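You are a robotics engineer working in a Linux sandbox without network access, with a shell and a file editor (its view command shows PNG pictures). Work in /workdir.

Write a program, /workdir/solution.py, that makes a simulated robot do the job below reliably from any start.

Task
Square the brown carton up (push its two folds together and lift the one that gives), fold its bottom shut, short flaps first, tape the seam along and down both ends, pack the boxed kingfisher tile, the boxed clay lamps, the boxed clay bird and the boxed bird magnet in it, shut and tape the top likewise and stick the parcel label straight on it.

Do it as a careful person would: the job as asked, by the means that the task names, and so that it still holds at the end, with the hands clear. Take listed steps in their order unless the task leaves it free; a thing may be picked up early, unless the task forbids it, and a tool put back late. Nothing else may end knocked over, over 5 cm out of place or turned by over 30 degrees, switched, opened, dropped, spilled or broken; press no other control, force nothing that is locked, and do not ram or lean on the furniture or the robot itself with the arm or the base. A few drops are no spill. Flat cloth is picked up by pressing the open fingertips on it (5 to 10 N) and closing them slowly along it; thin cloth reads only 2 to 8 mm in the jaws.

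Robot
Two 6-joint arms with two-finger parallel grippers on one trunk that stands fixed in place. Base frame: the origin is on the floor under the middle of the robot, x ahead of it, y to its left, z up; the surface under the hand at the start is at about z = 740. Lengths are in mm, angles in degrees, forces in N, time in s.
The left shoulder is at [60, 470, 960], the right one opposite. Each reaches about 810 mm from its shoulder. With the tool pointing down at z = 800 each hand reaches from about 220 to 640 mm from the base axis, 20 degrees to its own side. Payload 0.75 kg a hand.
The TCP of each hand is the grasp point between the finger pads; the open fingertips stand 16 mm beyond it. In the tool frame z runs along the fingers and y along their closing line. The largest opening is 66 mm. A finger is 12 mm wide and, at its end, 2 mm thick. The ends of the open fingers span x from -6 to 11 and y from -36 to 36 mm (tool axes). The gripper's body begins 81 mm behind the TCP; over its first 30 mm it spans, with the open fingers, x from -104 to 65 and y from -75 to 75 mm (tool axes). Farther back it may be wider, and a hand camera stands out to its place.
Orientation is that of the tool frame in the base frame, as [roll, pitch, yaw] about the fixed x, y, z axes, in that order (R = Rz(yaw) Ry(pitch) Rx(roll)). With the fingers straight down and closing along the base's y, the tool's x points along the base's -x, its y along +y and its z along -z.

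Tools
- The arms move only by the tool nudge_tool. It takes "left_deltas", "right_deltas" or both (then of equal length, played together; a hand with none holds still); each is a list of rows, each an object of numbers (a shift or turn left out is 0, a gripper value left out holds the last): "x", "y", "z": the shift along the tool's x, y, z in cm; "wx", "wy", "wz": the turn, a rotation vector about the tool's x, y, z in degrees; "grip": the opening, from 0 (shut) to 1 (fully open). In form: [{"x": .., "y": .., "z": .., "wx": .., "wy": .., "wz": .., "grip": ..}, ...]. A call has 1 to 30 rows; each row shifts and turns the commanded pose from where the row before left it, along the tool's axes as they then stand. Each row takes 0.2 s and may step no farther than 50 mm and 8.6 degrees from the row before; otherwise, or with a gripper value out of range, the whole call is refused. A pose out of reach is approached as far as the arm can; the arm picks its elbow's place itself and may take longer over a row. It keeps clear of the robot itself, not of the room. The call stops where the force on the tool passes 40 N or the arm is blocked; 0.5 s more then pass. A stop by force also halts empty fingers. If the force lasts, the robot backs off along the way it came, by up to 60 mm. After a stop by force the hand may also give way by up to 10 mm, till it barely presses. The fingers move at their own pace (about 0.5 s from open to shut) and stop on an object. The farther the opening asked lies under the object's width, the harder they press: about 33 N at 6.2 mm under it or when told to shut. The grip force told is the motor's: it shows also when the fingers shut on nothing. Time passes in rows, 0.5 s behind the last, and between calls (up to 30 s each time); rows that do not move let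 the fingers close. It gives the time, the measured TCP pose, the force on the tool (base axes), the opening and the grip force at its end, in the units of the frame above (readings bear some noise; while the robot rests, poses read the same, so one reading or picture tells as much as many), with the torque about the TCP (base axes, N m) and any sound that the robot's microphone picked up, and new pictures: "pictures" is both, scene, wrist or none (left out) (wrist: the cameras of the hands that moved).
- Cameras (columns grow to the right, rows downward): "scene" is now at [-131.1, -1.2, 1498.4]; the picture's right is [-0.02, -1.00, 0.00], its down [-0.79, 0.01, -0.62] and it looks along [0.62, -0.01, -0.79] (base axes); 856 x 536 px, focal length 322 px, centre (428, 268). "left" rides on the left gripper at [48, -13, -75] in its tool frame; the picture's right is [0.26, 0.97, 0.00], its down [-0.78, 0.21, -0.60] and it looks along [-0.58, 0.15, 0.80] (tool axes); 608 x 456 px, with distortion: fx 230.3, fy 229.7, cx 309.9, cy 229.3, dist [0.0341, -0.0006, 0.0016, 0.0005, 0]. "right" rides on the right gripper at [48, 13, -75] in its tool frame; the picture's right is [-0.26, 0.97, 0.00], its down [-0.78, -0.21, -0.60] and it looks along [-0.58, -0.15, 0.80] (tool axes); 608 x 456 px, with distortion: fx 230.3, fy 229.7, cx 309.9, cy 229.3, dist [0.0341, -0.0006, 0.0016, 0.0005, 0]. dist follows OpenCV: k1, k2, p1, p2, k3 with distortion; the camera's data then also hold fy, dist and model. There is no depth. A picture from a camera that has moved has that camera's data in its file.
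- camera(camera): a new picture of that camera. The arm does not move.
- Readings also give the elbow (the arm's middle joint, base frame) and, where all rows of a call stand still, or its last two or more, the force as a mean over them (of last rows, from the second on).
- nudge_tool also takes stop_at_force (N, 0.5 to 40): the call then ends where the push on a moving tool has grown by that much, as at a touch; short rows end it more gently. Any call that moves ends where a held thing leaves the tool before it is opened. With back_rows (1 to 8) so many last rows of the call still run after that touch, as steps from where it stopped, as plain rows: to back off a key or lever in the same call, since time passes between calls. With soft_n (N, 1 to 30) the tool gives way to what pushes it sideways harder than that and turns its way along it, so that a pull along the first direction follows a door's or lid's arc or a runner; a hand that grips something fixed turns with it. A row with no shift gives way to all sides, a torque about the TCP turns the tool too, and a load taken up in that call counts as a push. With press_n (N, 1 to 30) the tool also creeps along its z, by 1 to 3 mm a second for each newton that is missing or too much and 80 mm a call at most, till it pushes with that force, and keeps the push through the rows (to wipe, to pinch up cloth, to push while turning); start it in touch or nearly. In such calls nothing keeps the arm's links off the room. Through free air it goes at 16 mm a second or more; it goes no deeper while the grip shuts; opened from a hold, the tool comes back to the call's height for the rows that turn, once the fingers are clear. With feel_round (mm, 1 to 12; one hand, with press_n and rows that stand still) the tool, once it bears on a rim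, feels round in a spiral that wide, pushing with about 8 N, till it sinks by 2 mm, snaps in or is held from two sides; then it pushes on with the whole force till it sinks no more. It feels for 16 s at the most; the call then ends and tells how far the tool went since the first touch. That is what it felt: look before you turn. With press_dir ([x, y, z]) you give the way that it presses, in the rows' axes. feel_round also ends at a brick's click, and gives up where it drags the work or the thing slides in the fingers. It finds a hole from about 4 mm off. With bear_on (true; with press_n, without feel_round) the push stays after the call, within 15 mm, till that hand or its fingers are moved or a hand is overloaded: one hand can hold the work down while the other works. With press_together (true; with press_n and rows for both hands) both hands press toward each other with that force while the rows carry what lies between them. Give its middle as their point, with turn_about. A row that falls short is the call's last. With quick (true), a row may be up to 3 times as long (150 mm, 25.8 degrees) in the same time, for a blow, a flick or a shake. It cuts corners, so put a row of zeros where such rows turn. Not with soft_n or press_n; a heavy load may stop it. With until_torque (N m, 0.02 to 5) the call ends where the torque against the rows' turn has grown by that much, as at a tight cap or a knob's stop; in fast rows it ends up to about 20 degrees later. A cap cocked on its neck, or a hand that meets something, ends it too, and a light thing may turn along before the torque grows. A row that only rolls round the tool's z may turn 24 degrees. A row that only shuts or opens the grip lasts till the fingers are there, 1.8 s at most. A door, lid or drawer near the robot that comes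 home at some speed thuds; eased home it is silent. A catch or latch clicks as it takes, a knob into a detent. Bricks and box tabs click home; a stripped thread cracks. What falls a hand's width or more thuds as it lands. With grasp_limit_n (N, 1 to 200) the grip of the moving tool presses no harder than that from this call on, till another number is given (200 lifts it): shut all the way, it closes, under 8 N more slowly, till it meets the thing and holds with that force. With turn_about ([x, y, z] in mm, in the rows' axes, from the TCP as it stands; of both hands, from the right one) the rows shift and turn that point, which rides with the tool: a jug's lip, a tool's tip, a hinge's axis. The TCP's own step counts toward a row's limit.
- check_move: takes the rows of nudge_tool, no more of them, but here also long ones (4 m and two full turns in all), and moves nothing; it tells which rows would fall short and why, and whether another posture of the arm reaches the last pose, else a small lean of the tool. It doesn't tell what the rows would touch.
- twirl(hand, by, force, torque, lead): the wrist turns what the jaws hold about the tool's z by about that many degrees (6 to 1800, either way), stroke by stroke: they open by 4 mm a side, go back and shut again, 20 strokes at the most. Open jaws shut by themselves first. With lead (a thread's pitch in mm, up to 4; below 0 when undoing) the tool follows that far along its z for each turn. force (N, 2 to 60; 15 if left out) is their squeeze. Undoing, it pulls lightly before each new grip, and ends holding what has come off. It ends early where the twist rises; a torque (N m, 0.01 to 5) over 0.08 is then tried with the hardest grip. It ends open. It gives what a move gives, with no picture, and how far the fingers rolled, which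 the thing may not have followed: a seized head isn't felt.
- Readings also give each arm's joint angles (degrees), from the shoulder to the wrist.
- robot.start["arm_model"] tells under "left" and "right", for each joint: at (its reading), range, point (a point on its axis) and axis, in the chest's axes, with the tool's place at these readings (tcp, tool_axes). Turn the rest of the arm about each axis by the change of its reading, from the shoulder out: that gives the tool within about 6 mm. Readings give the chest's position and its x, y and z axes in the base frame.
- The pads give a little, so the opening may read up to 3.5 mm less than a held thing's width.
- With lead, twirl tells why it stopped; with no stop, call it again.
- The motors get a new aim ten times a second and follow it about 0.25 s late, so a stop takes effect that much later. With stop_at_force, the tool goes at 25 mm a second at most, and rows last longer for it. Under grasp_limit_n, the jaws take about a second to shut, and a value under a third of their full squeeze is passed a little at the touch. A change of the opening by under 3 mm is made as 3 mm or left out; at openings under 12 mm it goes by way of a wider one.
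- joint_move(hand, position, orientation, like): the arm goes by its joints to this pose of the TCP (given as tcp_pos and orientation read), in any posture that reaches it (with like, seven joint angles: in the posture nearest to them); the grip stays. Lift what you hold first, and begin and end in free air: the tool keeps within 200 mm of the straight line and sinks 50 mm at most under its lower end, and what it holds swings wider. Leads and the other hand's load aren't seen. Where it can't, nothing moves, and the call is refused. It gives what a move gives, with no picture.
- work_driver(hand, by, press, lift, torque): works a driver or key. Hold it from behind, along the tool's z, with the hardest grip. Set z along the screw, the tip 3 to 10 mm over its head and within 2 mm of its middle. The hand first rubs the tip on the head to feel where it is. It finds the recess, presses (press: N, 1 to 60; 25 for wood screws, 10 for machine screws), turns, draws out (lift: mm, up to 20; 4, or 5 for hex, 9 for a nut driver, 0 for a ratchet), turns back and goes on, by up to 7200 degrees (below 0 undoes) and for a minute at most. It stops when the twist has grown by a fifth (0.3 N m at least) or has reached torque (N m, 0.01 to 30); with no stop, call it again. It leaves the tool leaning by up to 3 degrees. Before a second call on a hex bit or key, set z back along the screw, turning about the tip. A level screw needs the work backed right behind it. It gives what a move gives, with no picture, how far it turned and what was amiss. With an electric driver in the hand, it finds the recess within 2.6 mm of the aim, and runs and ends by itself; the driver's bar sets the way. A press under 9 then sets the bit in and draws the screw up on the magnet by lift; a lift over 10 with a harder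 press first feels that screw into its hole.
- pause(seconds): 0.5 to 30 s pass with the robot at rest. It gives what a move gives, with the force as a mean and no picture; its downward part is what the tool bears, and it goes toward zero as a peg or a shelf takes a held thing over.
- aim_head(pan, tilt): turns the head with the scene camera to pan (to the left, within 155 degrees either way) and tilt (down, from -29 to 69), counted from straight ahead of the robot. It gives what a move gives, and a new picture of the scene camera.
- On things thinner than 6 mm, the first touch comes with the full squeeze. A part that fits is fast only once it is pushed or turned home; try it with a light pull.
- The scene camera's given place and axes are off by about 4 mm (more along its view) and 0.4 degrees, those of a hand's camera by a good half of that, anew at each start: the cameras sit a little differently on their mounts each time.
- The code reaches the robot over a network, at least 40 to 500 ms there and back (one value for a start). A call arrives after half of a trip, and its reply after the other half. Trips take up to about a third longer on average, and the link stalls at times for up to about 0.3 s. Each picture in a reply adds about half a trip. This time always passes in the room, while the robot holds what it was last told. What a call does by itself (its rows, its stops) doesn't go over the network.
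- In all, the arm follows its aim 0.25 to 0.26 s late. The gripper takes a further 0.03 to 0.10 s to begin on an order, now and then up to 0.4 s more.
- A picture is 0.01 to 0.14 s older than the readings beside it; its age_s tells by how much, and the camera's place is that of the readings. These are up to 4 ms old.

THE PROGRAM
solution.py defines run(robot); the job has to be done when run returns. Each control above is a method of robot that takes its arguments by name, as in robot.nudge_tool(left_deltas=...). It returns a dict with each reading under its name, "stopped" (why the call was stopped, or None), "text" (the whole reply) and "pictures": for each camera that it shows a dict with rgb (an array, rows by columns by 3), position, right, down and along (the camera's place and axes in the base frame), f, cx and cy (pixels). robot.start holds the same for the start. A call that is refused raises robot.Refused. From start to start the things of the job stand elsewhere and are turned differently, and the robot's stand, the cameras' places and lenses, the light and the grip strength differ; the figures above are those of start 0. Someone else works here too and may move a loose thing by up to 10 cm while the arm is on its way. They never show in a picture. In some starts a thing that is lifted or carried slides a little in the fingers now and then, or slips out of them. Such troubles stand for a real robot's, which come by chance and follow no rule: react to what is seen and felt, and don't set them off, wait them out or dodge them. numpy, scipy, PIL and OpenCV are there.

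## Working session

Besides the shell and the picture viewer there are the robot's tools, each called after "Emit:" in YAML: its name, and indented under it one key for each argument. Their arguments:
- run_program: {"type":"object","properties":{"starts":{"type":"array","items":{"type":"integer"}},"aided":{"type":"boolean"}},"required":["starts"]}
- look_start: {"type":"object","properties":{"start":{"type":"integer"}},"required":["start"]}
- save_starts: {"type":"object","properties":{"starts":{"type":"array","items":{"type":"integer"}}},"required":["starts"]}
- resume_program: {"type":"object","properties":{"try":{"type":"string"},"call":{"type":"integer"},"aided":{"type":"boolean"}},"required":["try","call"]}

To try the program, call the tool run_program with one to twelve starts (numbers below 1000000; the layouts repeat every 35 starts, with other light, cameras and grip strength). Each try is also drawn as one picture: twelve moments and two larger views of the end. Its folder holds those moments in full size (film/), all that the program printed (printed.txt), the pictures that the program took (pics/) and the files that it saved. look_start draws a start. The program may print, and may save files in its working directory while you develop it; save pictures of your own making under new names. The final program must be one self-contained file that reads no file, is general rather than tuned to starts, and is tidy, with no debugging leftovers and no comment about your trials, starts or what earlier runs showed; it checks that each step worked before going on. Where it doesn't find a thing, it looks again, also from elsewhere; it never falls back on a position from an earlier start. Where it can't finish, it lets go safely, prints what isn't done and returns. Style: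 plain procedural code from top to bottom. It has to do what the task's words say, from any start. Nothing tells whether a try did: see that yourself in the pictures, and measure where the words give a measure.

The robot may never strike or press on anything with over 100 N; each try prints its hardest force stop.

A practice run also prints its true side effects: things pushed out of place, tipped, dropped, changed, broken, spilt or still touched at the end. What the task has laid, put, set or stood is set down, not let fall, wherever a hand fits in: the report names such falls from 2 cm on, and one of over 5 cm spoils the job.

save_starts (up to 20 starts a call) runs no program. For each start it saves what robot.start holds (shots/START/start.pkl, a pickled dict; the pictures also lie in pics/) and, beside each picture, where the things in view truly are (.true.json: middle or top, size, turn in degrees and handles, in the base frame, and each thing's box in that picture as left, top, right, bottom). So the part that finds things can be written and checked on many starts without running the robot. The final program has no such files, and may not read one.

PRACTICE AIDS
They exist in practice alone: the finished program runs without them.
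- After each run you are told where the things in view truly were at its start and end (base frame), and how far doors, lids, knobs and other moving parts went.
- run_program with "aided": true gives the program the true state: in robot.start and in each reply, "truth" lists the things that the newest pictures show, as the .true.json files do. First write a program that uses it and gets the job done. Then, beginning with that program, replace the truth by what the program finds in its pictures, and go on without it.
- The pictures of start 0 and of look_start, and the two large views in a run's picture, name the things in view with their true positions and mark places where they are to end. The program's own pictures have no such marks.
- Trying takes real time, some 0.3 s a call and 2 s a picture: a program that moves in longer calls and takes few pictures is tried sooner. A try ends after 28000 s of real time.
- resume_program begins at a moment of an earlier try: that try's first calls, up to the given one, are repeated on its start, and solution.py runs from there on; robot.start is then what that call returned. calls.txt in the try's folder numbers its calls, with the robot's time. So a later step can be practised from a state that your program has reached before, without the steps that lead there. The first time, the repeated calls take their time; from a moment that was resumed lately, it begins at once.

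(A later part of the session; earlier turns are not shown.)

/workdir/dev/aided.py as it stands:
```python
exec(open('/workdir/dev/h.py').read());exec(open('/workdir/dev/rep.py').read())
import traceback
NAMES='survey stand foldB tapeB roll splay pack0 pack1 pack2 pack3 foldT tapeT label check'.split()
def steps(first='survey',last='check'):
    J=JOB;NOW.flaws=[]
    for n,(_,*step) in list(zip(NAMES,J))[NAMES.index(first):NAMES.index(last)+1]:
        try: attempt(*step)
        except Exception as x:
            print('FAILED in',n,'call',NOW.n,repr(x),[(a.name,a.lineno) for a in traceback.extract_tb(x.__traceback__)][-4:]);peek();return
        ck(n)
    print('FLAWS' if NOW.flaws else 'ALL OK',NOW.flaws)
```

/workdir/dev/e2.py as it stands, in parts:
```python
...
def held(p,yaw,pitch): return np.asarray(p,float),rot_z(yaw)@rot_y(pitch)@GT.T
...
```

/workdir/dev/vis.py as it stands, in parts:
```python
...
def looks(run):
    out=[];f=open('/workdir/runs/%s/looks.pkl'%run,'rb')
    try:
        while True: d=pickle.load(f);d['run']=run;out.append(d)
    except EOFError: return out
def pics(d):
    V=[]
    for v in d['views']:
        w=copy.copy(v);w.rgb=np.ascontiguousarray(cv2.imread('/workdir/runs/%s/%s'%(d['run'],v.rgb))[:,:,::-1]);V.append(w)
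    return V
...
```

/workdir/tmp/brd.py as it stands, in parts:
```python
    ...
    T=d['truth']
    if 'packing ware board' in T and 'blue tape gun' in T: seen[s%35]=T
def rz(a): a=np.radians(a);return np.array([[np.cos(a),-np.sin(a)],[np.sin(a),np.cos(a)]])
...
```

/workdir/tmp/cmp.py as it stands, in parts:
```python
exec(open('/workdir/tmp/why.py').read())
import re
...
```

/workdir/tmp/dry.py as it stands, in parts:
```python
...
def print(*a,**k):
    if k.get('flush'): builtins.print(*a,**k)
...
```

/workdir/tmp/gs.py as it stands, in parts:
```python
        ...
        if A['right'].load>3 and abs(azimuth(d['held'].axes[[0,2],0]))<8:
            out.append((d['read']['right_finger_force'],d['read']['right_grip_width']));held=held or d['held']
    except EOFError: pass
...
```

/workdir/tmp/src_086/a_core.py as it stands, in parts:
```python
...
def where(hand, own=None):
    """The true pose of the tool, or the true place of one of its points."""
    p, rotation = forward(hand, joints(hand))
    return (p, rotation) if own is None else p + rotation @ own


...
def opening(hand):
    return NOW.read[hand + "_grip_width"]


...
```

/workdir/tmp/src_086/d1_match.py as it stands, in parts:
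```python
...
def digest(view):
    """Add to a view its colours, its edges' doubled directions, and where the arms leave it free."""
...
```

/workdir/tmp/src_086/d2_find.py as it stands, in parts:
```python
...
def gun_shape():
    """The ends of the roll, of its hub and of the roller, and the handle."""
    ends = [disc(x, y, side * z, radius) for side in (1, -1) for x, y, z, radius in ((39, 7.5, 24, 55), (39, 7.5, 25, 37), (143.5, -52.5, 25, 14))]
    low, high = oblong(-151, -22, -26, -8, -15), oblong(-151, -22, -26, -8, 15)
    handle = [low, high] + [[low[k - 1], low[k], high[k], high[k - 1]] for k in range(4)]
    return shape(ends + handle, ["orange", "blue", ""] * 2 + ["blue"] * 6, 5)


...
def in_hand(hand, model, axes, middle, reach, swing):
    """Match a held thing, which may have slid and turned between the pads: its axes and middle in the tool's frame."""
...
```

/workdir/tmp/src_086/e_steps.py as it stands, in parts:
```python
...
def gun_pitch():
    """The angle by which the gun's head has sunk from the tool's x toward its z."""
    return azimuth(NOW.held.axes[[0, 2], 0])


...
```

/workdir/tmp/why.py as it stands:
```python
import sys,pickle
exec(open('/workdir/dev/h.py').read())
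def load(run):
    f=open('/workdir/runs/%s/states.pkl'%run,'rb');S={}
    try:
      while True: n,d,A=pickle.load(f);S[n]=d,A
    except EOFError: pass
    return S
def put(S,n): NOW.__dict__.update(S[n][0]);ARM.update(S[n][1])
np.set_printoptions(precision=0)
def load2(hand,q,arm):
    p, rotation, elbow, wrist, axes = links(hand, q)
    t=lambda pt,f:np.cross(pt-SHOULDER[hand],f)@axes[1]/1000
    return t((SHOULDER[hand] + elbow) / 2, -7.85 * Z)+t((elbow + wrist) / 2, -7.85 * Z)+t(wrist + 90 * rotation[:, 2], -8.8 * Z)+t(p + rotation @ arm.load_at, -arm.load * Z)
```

View /workdir/tmp/a.png

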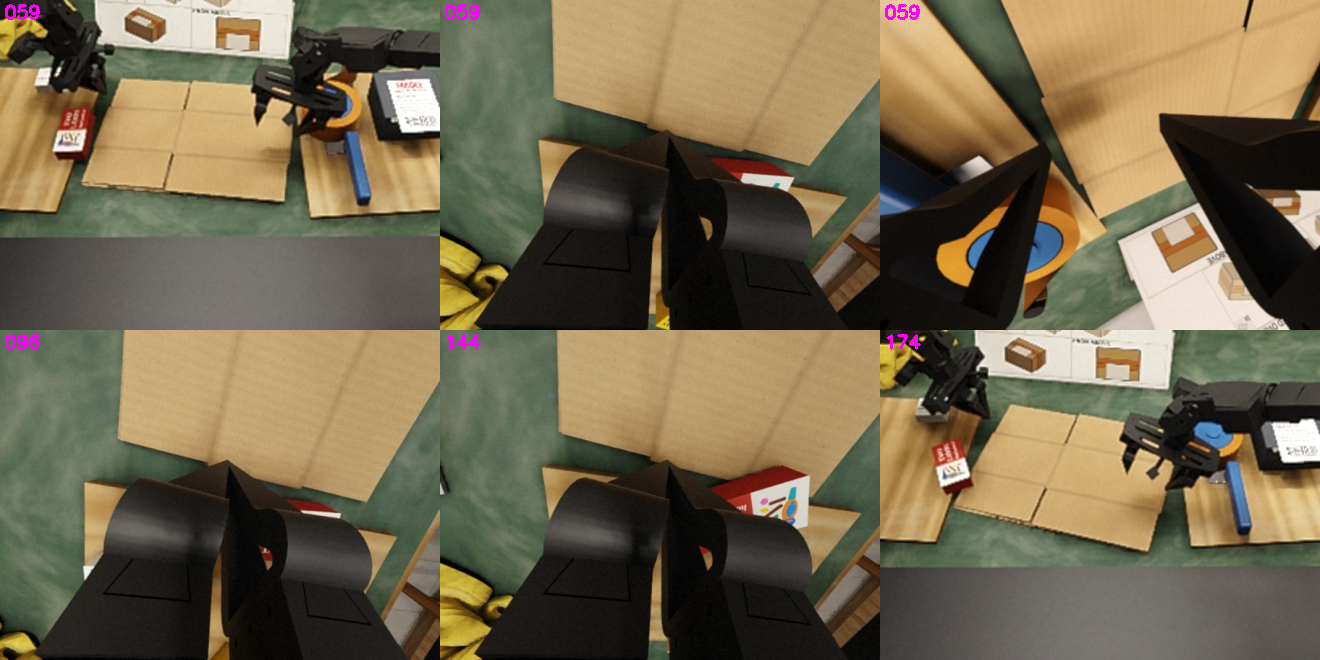

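```bash
cd /workdir && awk '$1>=484' runs/086_start94/log.txt | grep -E "MISHAP|leans| tape |clasp|held gun|find_gun|anew|CK" | cut -c1-130 | head -70; python tmp/tp.py 086_start94 528 566
```

```text
484 == CK foldT t 872.2
498 clasp push 3.4 drift 3.5
515 find_gun   w 0.75 (0.53) at [ 413 -227] 1 moved [-2 -2] 0 pe gun err [ 0.8 -0.1] 0.9 tilt 0
530 held gun w 0.64 pitch 5.9 true 6.4 grip [-35.  -17.4  -4.8] g 22.0
534 held gun w 0.53 pitch 5.9 true 6.2 grip [-33.7 -19.2  -3.3] g 22.0
534 leans -54 -62 -64
549 held gun w 0.58 pitch 8.6 true 9.5 grip [-38.2 -17.8  -3.5] g 22.0
549 leans -62
560 held gun w 0.44 pitch 7.4 true 8.3 grip [-38.1 -15.6   1. ] g 22.3
560 leans -64
565 MISHAP a move was stopped: stopped in row 4 (left hand): the force on the tool passed its limit at 40 N (the readings are from
581 held gun w 0.66 pitch 56.8 true 56.7 grip [-65.2 -15.8  -5.8] g 22.0
590 find_carton_anew upright sh90 w 0.73 (0.49) at [387 -15] -39 moved [0 0] 1 carton err [ 2.5 -2.2] 0.6 tilt 90
601 find_gun   w 0.74 (0.52) at [ 410 -228] 0 moved [-3 -2] -1 pe gun err [-0.2 -0.6] 1.2 tilt 0
616 held gun w 0.62 pitch -9.1 true -9.0 grip [-40.2 -16.8   1.4] g 22.0
620 held gun w 0.53 pitch -9.8 true -9.4 grip [-38.5 -19.2   3.2] g 22.0
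620 leans -50 -50 -58
635 held gun w 0.57 pitch -7.7 true -7.3 grip [-43.5 -17.2   3.5] g 22.0
635 leans -54
645 held gun w 0.56 pitch -7.4 true -7.0 grip [-44.5 -16.6   3.4] g 22.0
645 leans -62
654 held gun w 0.55 pitch -8.2 true -7.5 grip [-45.1 -16.8   3.6] g 22.0
663 held gun w 0.59 pitch -8.1 true -7.9 grip [-44.9 -15.8   2.6] g 22.0
669 held gun w 0.73 pitch -7.9 true -7.6 grip [-45.8 -15.4   2.2] g 22.0
669 leans 69 65 57
695 held gun w 0.59 pitch 61.7 true 60.2 grip [-69.1 -16.8  -4.7] g 22.7
697 MISHAP a move was stopped: stopped in row 5 (right hand): the force on the tool passed its limit at 57 N (the readings are fro
704 held gun w 0.67 pitch 60.0 true 60.0 grip [-68.4 -20.4  -1.6] g 22.7
705 MISHAP a move was stopped: stopped in row 4 (right hand): the force on the tool passed its limit at 49 N (the readings are fro
711 held gun w 0.67 pitch 58.4 true 60.6 grip [-68.8 -20.    1.3] g 22.7
721 find_carton_anew upright sh90 w 0.67 (0.45) at [387 -15] -39 moved [1 0] 0 carton err [ 2.2 -1. ] 0.6 tilt 90
734 clasp push 3.2 drift -2.0
742 tape [  0. 100. 100.]
746 tape [  0. 100. 100.]
762 clasp push 3.4 drift 0.4
782 clasp push 3.2 drift -3.5
800 clasp push 3.3 drift 3.5
816 find_gun   w 0.74 (0.52) at [ 407 -233] -3 moved [-4 -4] -4 pe gun err [ 0.2 -0.1] 0.6 tilt 0
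830 held gun w 0.62 pitch -0.7 true 0.2 grip [-36.  -17.5  -5.2] g 22.0
834 held gun w 0.54 pitch -0.3 true 0.3 grip [-34.9 -18.7  -3.9] g 22.0
834 leans -52 -58 -64
849 held gun w 0.53 pitch 2.4 true 2.8 grip [-39.2 -18.8  -3.8] g 22.0
849 leans -62
858 held gun w 0.57 pitch 3.1 true 3.6 grip [-39.5 -17.1  -4.2] g 22.0
858 leans -64
867 held gun w 0.56 pitch 1.0 true 1.4 grip [-39.4 -17.1  -3.8] g 22.0
876 held gun w 0.60 pitch 1.0 true 1.2 grip [-39.7 -16.6  -4.9] g 22.0
882 held gun w 0.71 pitch 1.7 true 1.2 grip [-36.7 -14.   -6.2] g 22.0
882 leans 71 65 57
908 held gun w 0.63 pitch 47.3 true 48.0 grip [-52.8 -18.2  -9.5] g 22.0
929 clasp push 3.5 drift -1.5
937 tape [100. 100. 100.]
937 == CK tapeT t 1632.2
975 == CK label t 1697.2
981 == CK check t 1705.3
531 aim [-161  10] is [-161  -0  8] F [ 3 -4 -2] g220 T [-158  2  10] l-40
535 aim [-131 -44] is [-130  -1 -45] F [ 3 -4 -1] g220 T [-128  -1 -44] l-53
536 aim [-131 -44] is [-131  -1 -47] F [-3 4 -8] g220 T [-128  -1 -46] l-53
537 aim [-131 -44] is [-129  -3 -47] F [-3 4 -8] g220 T [-127  -3 -47] l-53
538 aim [-131 -44] is [-129  -1 -43] F [-0 -0 -8] g220 T [-126  -1 -42] l-53
539 aim [-121 -44] is [-118  0 -43] F [-9 5 -8] g227 T [-121  -0 -54] l-48
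540 aim [-120 -37] is [-112  0 -34] F [-8 4 -8] g238 T [-120  3 -56] l-45
541 aim [-120  -8] is [-113  -2  -7] F [-1 -4 -2] g245 T [-121  3 -38] l-50
542 aim [-121  17] is [-113  -1  14] F [-8 5 -9] g245 T [-122  1 -19] l-51
544 aim [-123  -8] is [-123  -1  -7] F [ 3 -4 -1] g245 T [-131  1 -40] l-52
545 aim [-124  -4] is [-123  -1  -7] F [-3 5 -8] g220 T [-120  7 -13] l-29
546 aim [-123  22] is [-123  -1  18] F [-1 -0 -8] g220 T [-119  8  13] l-29
550 aim [-130 -24] is [-131  -1 -26] F [ 4 -4 -2] g220 T [-128  -1 -23] l-62
551 aim [-130 -24] is [-131  -0 -25] F [-4 5 -8] g220 T [-128  1 -21] l-63
552 aim [-130 -24] is [-130  -2 -25] F [-0 0 -8] g220 T [-127  -1 -22] l-63
553 aim [-130 -24] is [-131  -0 -24] F [ 0 -0 -8] g220 T [-127  -1 -19] l-63
554 aim [-121 -24] is [-123  -0 -22] F [-11  5 -7] g220 T [-121  -3 -23] l-61
555 aim [-124 -24] is [-124  -0 -18] F [ 2 -3 0] g245 T [-121  -4 -56] l-52
556 aim [-124  -4] is [-123  -1  -7] F [-4 5 -6] g223 T [-121  -1 -28] l-27
557 aim [-122  22] is [-123  -1  18] F [-0 -0 -8] g223 T [-120  -1  -2] l-27
561 aim [-130  -5] is [-134  2  8] F [ 1 -3 2] g220 T [-116  0  6] l-67
562 aim [-130  -5] is [-133  0  1] F [-4 1 1] g223 T [-114  -2  6] l-69
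563 aim [-130  -5] is [-134  -1  -5] F [-6 1 2] g227 T [-113  -3  6] l-70
564 aim [-130  -5] is [-134  -1  -6] F [-2 -3 4] g230 T [-113  -2  8] l-70
565 aim [-111  -4] is [-111  -2  -4] F [-5 4 -3] g230 T [-91 -7 11] l-71
```

```bash
cd /workdir && cat > tmp/hg.py <<'E'
exec(open('/workdir/tmp/why.py').read())
np.set_printoptions(precision=1,suppress=True)
run=sys.argv[1];S=load(run);f=open('/workdir/runs/%s/looks.pkl'%run,'rb');want=list(map(int,sys.argv[2:]))
while True:
    try: d=pickle.load(f)
    except EOFError: break
    if d['kind']!='held gun' or want and d['n'] not in want: continue
    put(S,d['n']);V=d['views']
    for v in V: v.rgb=cv2.imread('/workdir/runs/%s/%s'%(run,v.rgb))[:,:,::-1].copy()
    NOW.views=[digest(v) for v in V];g=NOW.T['blue tape gun'];p,R=where('right');out=[]
    for search in ((6,6),(30,50),(30,10)):
        ax,mid,w=in_hand('right',gun_shape(),NOW.held.axes,NOW.held.middle,*search)
        out.append('w%.2f grip %s err %s'%(w,-ax.T@mid,ax.T@(mid-R.T@(np.array(g['centre'])-p))))
    print(d['n'],opening('right'),*out,sep=' | ')
E
python tmp/hg.py 086_start94 534 549 560 635 645 654 849 858; python - <<'E'
import sys
sys.argv=['x']
exec(open('/workdir/tmp/why.py').read())
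for run in('086_start94','086_start100','086_start128','086_start140'):
    S=load(run);o=[]
    for n in sorted(S):
        put(S,n)
        if ARM['right'].holds=='gun' and n<260:
            v=round(NOW.read['right_finger_force'])
            if not o or abs(o[-1][1]-v)>2: o.append((n,v))
    print(run,o)
E
grep -h "held gun w.*pitch [456]" runs/086_*/log.txt | cut -c1-90
```

```text
534 | 22.0 | w0.53 grip [-33.7 -19.2  -3.3] err [-2.9  6.  -1.5] | w0.54 grip [-33.9 -19.2  -3.5] err [-2.7  6.  -1.1] | w0.54 grip [-33.9 -19.2  -3.5] err [-2.7  6.  -1.1]
549 | 22.0 | w0.58 grip [-38.2 -17.8  -3.5] err [-2.4  5.3 -1.4] | w0.58 grip [-38.3 -17.8  -3.7] err [-2.3  5.3 -1.2] | w0.58 grip [-38.3 -17.8  -3.7] err [-2.3  5.3 -1.2]
560 | 22.3 | w0.44 grip [-38.1 -15.6   1. ] err [-17.8   0.4  -1.3] | w0.53 grip [-55.9 -19.7   1. ] err [-0.9  7.8 -1.5] | w0.53 grip [-55.9 -19.7   1. ] err [-0.9  7.8 -1.5]
635 | 22.0 | w0.57 grip [-43.5 -17.2   3.5] err [-2.3  5.4 -1.7] | w0.57 grip [-43.4 -17.2   3.4] err [-2.4  5.4 -1.8] | w0.57 grip [-43.4 -17.2   3.6] err [-2.4  5.4 -1.8]
645 | 22.0 | w0.56 grip [-44.5 -16.6   3.4] err [-2.5  4.6 -0.8] | w0.56 grip [-44.6 -16.6   3.5] err [-2.4  4.6 -0.8] | w0.56 grip [-44.6 -16.6   3.5] err [-2.4  4.6 -0.8]
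654 | 22.0 | w0.55 grip [-45.1 -16.8   3.6] err [-2.8  5.3 -0.9] | w0.55 grip [-45.  -16.6   3.4] err [-2.9  4.8 -0.6] | w0.55 grip [-45.  -16.6   3.4] err [-2.9  4.8 -0.6]
849 | 22.0 | w0.53 grip [-39.2 -18.8  -3.8] err [-2.2  6.2 -1.8] | w0.53 grip [-39.3 -18.8  -3.8] err [-2.1  6.2 -1.7] | w0.53 grip [-39.3 -18.8  -3.8] err [-2.1  6.2 -1.7]
858 | 22.0 | w0.57 grip [-39.5 -17.1  -4.2] err [-2.3  5.  -0.9] | w0.57 grip [-39.5 -17.1  -4.2] err [-2.3  5.  -0.9] | w0.57 grip [-39.5 -17.1  -4.2] err [-2.3  5.  -0.9]
086_start94 [(176, 21), (182, 9), (184, 21), (236, 9), (241, 21), (249, 0)]
086_start100 [(146, 29), (152, 9), (154, 29), (207, 10), (209, 7), (212, 28), (220, 0)]
086_start128 [(146, 33), (152, 7), (154, 32), (208, 7), (213, 33), (221, 0)]
086_start140 [(160, 33), (166, 7), (168, 32), (220, 8), (225, 32), (233, 0)]
176 held gun w 0.57 pitch 5.4 true 6.3 grip [-31.4 -18.2  -2.2] g 21.9
185 held gun w 0.62 pitch 5.4 true 5.0 grip [-32.6 -18.4  -4.4] g 21.8
191 held gun w 0.73 pitch 5.0 true 5.5 grip [-32.1 -18.1  -5.2] g 21.8
217 held gun w 0.72 pitch 51.7 true 51.9 grip [-37.6 -18.7  -4.2] g 21.9
575 held gun w 0.63 pitch 47.2 true 48.7 grip [-56.4 -18.7 -10.3] g 21.8
218 held gun w 0.70 pitch 48.3 true 48.0 grip [-50.5 -18.1 -10.3] g 21.8
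562 held gun w 0.61 pitch 48.7 true 48.2 grip [-52.7 -16.  -10.9] g 21.8
193 held gun w 0.53 pitch 4.8 true 5.8 grip [-40.5 -16.3  -8.2] g 22.6
233 held gun w 0.68 pitch 45.2 true 46.3 grip [-53.4 -18.6 -15.5] g 21.8
522 held gun w 0.61 pitch 4.6 true 4.0 grip [-36.5 -17.4  -5.3] g 21.8
554 held gun w 0.65 pitch 46.4 true 47.6 grip [-50.7 -19.1 -11.7] g 21.8
230 held gun w 0.70 pitch 47.6 true 48.1 grip [-45.5 -17.1 -13.9] g 21.8
599 held gun w 0.63 pitch 46.3 true 48.7 grip [-56.9 -18.  -10.1] g 21.6
245 held gun w 0.64 pitch 46.8 true 47.9 grip [-53.7 -17.6 -10.5] g 21.8
574 held gun w 0.58 pitch 45.2 true 46.9 grip [-58.6 -18.4 -10.2] g 21.4
233 held gun w 0.69 pitch 49.9 true 50.6 grip [-51.1 -18.7  -6.7] g 21.7
597 held gun w 0.64 pitch 50.3 true 50.3 grip [-50.6 -18.8  -5.9] g 21.7
206 held gun w 0.58 pitch 4.4 true 5.0 grip [-36.1 -17.4  -2.6] g 22.0
215 held gun w 0.62 pitch 4.4 true 4.1 grip [-36.4 -16.6  -3.7] g 22.0
246 held gun w 0.66 pitch 48.3 true 49.5 grip [-47.3 -18.7  -6.7] g 22.0
530 held gun w 0.64 pitch 5.9 true 6.4 grip [-35.  -17.4  -4.8] g 22.0
534 held gun w 0.53 pitch 5.9 true 6.2 grip [-33.7 -19.2  -3.3] g 22.0
581 held gun w 0.66 pitch 56.8 true 56.7 grip [-65.2 -15.8  -5.8] g 22.0
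695 held gun w 0.59 pitch 61.7 true 60.2 grip [-69.1 -16.8  -4.7] g 22.7
704 held gun w 0.67 pitch 60.0 true 60.0 grip [-68.4 -20.4  -1.6] g 22.7
711 held gun w 0.67 pitch 58.4 true 60.6 grip [-68.8 -20.    1.3] g 22.7
908 held gun w 0.63 pitch 47.3 true 48.0 grip [-52.8 -18.2  -9.5] g 22.0
```

```bash
cd /workdir && cat > tmp/hg2.py <<'E'
exec(open('/workdir/tmp/why.py').read())
np.set_printoptions(precision=0,suppress=True)
for run in sys.argv[1:]:
  S=load(run);f=open('/workdir/runs/%s/looks.pkl'%run,'rb');k=0
  while True:
    try: d=pickle.load(f)
    except EOFError: break
    if d['kind']!='held gun': continue
    put(S,d['n']);V=d['views']
    if where('right',ARM['right'].push_at)[1]<-200 or gun_pitch()>30: continue
    for v in V: v.rgb=cv2.imread('/workdir/runs/%s/%s'%(run,v.rgb))[:,:,::-1].copy()
    NOW.views=[digest(v) for v in V];g=NOW.T['blue tape gun'];p,R=where('right');out=[];P=[];k+=1
    for search in ((6,6),(30,20)):
        ax,mid,w=in_hand('right',gun_shape(),NOW.held.axes,NOW.held.middle,*search);P.append(mid+ax@GUN_ROLLER)
        out.append('w%.2f err %s'%(w,ax.T@(mid-R.T@(np.array(g['centre'])-p))))
    if np.linalg.norm(P[0]-P[1])>4: print(run,d['n'],opening('right'),*out,sep=' | ',flush=True)
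  print(run,k,flush=True)
E
(python tmp/hg2.py $(cd runs; ls -d 085_*) > tmp/h0.txt & python tmp/hg2.py $(cd runs; ls -d 086_* 081_start7* 081_start8*) > tmp/h1.txt; wait); cat tmp/h0.txt tmp/h1.txt | tr '\n' ';' | sed 's/;\(08[0-9]_start[0-9]* |\)/\n\1/g'
```

```text
085_start100 | 199 | 21.9 | w0.73 err [-0. -2. -3.] | w0.74 err [-1. -2.  1.]
085_start100 | 682 | 21.9 | w0.62 err [-2.  4. -3.] | w0.64 err [-3. -1. -1.];085_start100 10
085_start102 | 159 | 21.7 | w0.45 err [-8.  1.  3.] | w0.59 err [-4.  2.  1.];085_start102 11
085_start103 | 173 | 21.8 | w0.50 err [-1.  6. -7.] | w0.63 err [ 2. -1. -0.]
085_start103 | 205 | 21.8 | w0.73 err [-1. -3. -2.] | w0.71 err [-0.  1. -0.]
085_start103 | 527 | 21.9 | w0.51 err [-3.  6. -7.] | w0.63 err [ 0. -1. -0.];085_start103 10
085_start107 | 201 | 21.8 | w0.59 err [ -5.   7. -15.] | w0.67 err [ -3.   1. -10.]
085_start107 | 622 | 21.8 | w0.50 err [ -4.   7. -16.] | w0.61 err [-2. -2. -9.]
085_start107 | 647 | 21.8 | w0.55 err [-2.  2. -6.] | w0.53 err [-0.  3. -8.];085_start107 10
085_start115 | 204 | 21.8 | w0.58 err [-4.  9. -6.] | w0.65 err [-1.  2.  0.]
085_start115 | 238 | 21.8 | w0.76 err [ 1. -4. -2.] | w0.75 err [-0. -4. -4.]
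085_start115 | 716 | 21.8 | w0.46 err [-4. 10. -6.] | w0.59 err [-1.  4.  0.]
085_start115 | 768 | 21.8 | w0.67 err [-2. -2. -1.] | w0.56 err [-22.   0.   2.]
085_start115 | 895 | 22.0 | w0.53 err [-2. 10. -7.] | w0.61 err [-0.  3.  0.]
085_start115 | 923 | 21.8 | w0.54 err [-1.  3. -1.] | w0.56 err [-1.  2.  1.];085_start115 17
085_start121 | 172 | 21.9 | w0.54 err [-4.  1.  8.] | w0.58 err [-2. -6.  8.]
085_start121 | 204 | 21.9 | w0.77 err [-5. -4.  4.] | w0.64 err [-28.  -3.  -3.]
085_start121 | 527 | 21.9 | w0.60 err [-3. -1.  5.] | w0.63 err [-3. -5.  7.];085_start121 10
085_start126 | 195 | 22.0 | w0.50 err [ 0.  3. -6.] | w0.59 err [-3. -4. -0.]
085_start126 | 227 | 21.8 | w0.75 err [-9. -6.  4.] | w0.72 err [-29.  -8.   2.]
085_start126 | 581 | 21.8 | w0.57 err [-2.  0. -3.] | w0.61 err [-3. -3. -2.];085_start126 10
085_start94 | 242 | 22.0 | w0.58 err [ 1. 10. -2.] | w0.62 err [1. 3. 0.];085_start94 7
081_start75 | 160 | 21.8 | w0.53 err [-3.  4. -6.] | w0.63 err [-1. -4. -1.]
081_start75 | 488 | 21.8 | w0.48 err [-2.  4. -5.] | w0.63 err [-2. -3.  1.];081_start75 10
081_start87 | 186 | 22.0 | w0.37 err [-4.  2. -3.] | w0.59 err [-4. -0.  5.]
081_start87 | 526 | 21.7 | w0.54 err [-5.  7.  2.] | w0.63 err [-5. -1.  5.];081_start87 10
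086_start100 | 191 | 21.8 | w0.73 err [-2. -2.  0.] | w0.67 err [ -7.  -4. -14.]
086_start100 | 496 | 21.8 | w0.63 err [-1. -1. -3.] | w0.65 err [-3.  0. -2.]
086_start100 | 500 | 21.8 | w0.51 err [-3.  1. -3.] | w0.52 err [-3.  0. -3.]
086_start100 | 515 | 22.3 | w0.56 err [-2.  1. -3.] | w0.53 err [-2. -1. -2.];086_start100 12;086_start115 0
086_start128 | 157 | 21.8 | w0.47 err [ -5.   8. -12.] | w0.63 err [-0.  4. -6.]
086_start128 | 503 | 21.8 | w0.54 err [ -1.  10. -10.] | w0.64 err [-0.  4. -7.];086_start128 10
086_start131 | 208 | 21.8 | w0.63 err [-1. -6. -1.] | w0.60 err [-5. -6.  3.]
086_start131 | 494 | 21.8 | w0.54 err [-6.  3. -0.] | w0.63 err [-6. -5.  2.];086_start131 10
086_start140 | 539 | 21.8 | w0.45 err [-9.  5. -5.] | w0.63 err [-4. -2.  3.];086_start140 10
086_start144 | 184 | 21.8 | w0.43 err [-7. -0. -0.] | w0.59 err [-2. -5.  5.]
086_start144 | 515 | 21.8 | w0.29 err [-2.  0. -6.] | w0.58 err [-2. -4.  5.];086_start144 10
086_start153 | 172 | 21.7 | w0.46 err [ -0.   8. -15.] | w0.60 err [ 3.  3. -9.]
086_start153 | 537 | 21.7 | w0.47 err [ -0.   8. -15.] | w0.61 err [  2.   3. -10.];086_start153 10
086_start94 | 187 | 22.0 | w0.59 err [ 1.  8. -3.] | w0.61 err [ 2.  4. -2.]
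086_start94 | 560 | 22.3 | w0.44 err [-18.   0.  -1.] | w0.53 err [-1.  8. -2.]
086_start94 | 616 | 22.0 | w0.33 err [ -4.   9. -12.] | w0.62 err [ 0.  5. -2.]
086_start94 | 669 | 22.0 | w0.73 err [0. 3. 0.] | w0.74 err [0. 1. 1.]
086_start94 | 830 | 22.0 | w0.61 err [ 2.  8. -2.] | w0.62 err [ 0.  4. -1.];086_start94 23;
```

```bash
cd /workdir && cat solution.py && wc -l src/*.py && ls runs | tail -12 && cat tmp/build.py && cat tmp/ed.py
```

```text
exec(open('/workdir/dev/aided.py').read())
def run(robot):
    begin(robot);steps()
   492 src/a_core.py
   162 src/b_camera.py
   147 src/c_scene.py
   133 src/d1_match.py
   359 src/d2_find.py
   917 src/e_steps.py
   108 src/f_run.py
  2318 total
085_start115
085_start121
085_start126
085_start94
086_start100
086_start115
086_start128
086_start131
086_start140
086_start144
086_start153
086_start94
# builds the self-contained program from src/
import glob,re,sys
out=''
for f in sorted(glob.glob('/workdir/src/*.py')):
    out+=''.join(l for l in open(f) if not l.rstrip().endswith('# DEV'))
open(sys.argv[1] if len(sys.argv)>1 else '/workdir/tmp/built.py','w').write(out)
print(len(out.split('\n')),'lines')
def sub(f,pairs):
    f='/workdir/'+f;s=open(f).read()
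    for a,b in pairs:
        assert s.count(a)==1,(f,a,s.count(a))
        s=s.replace(a,b)
    open(f,'w').write(s)
def between(f,a,b):
    s=open('/workdir/'+f).read();i=s.index(a);return s[i:s.index(b,i)]
```

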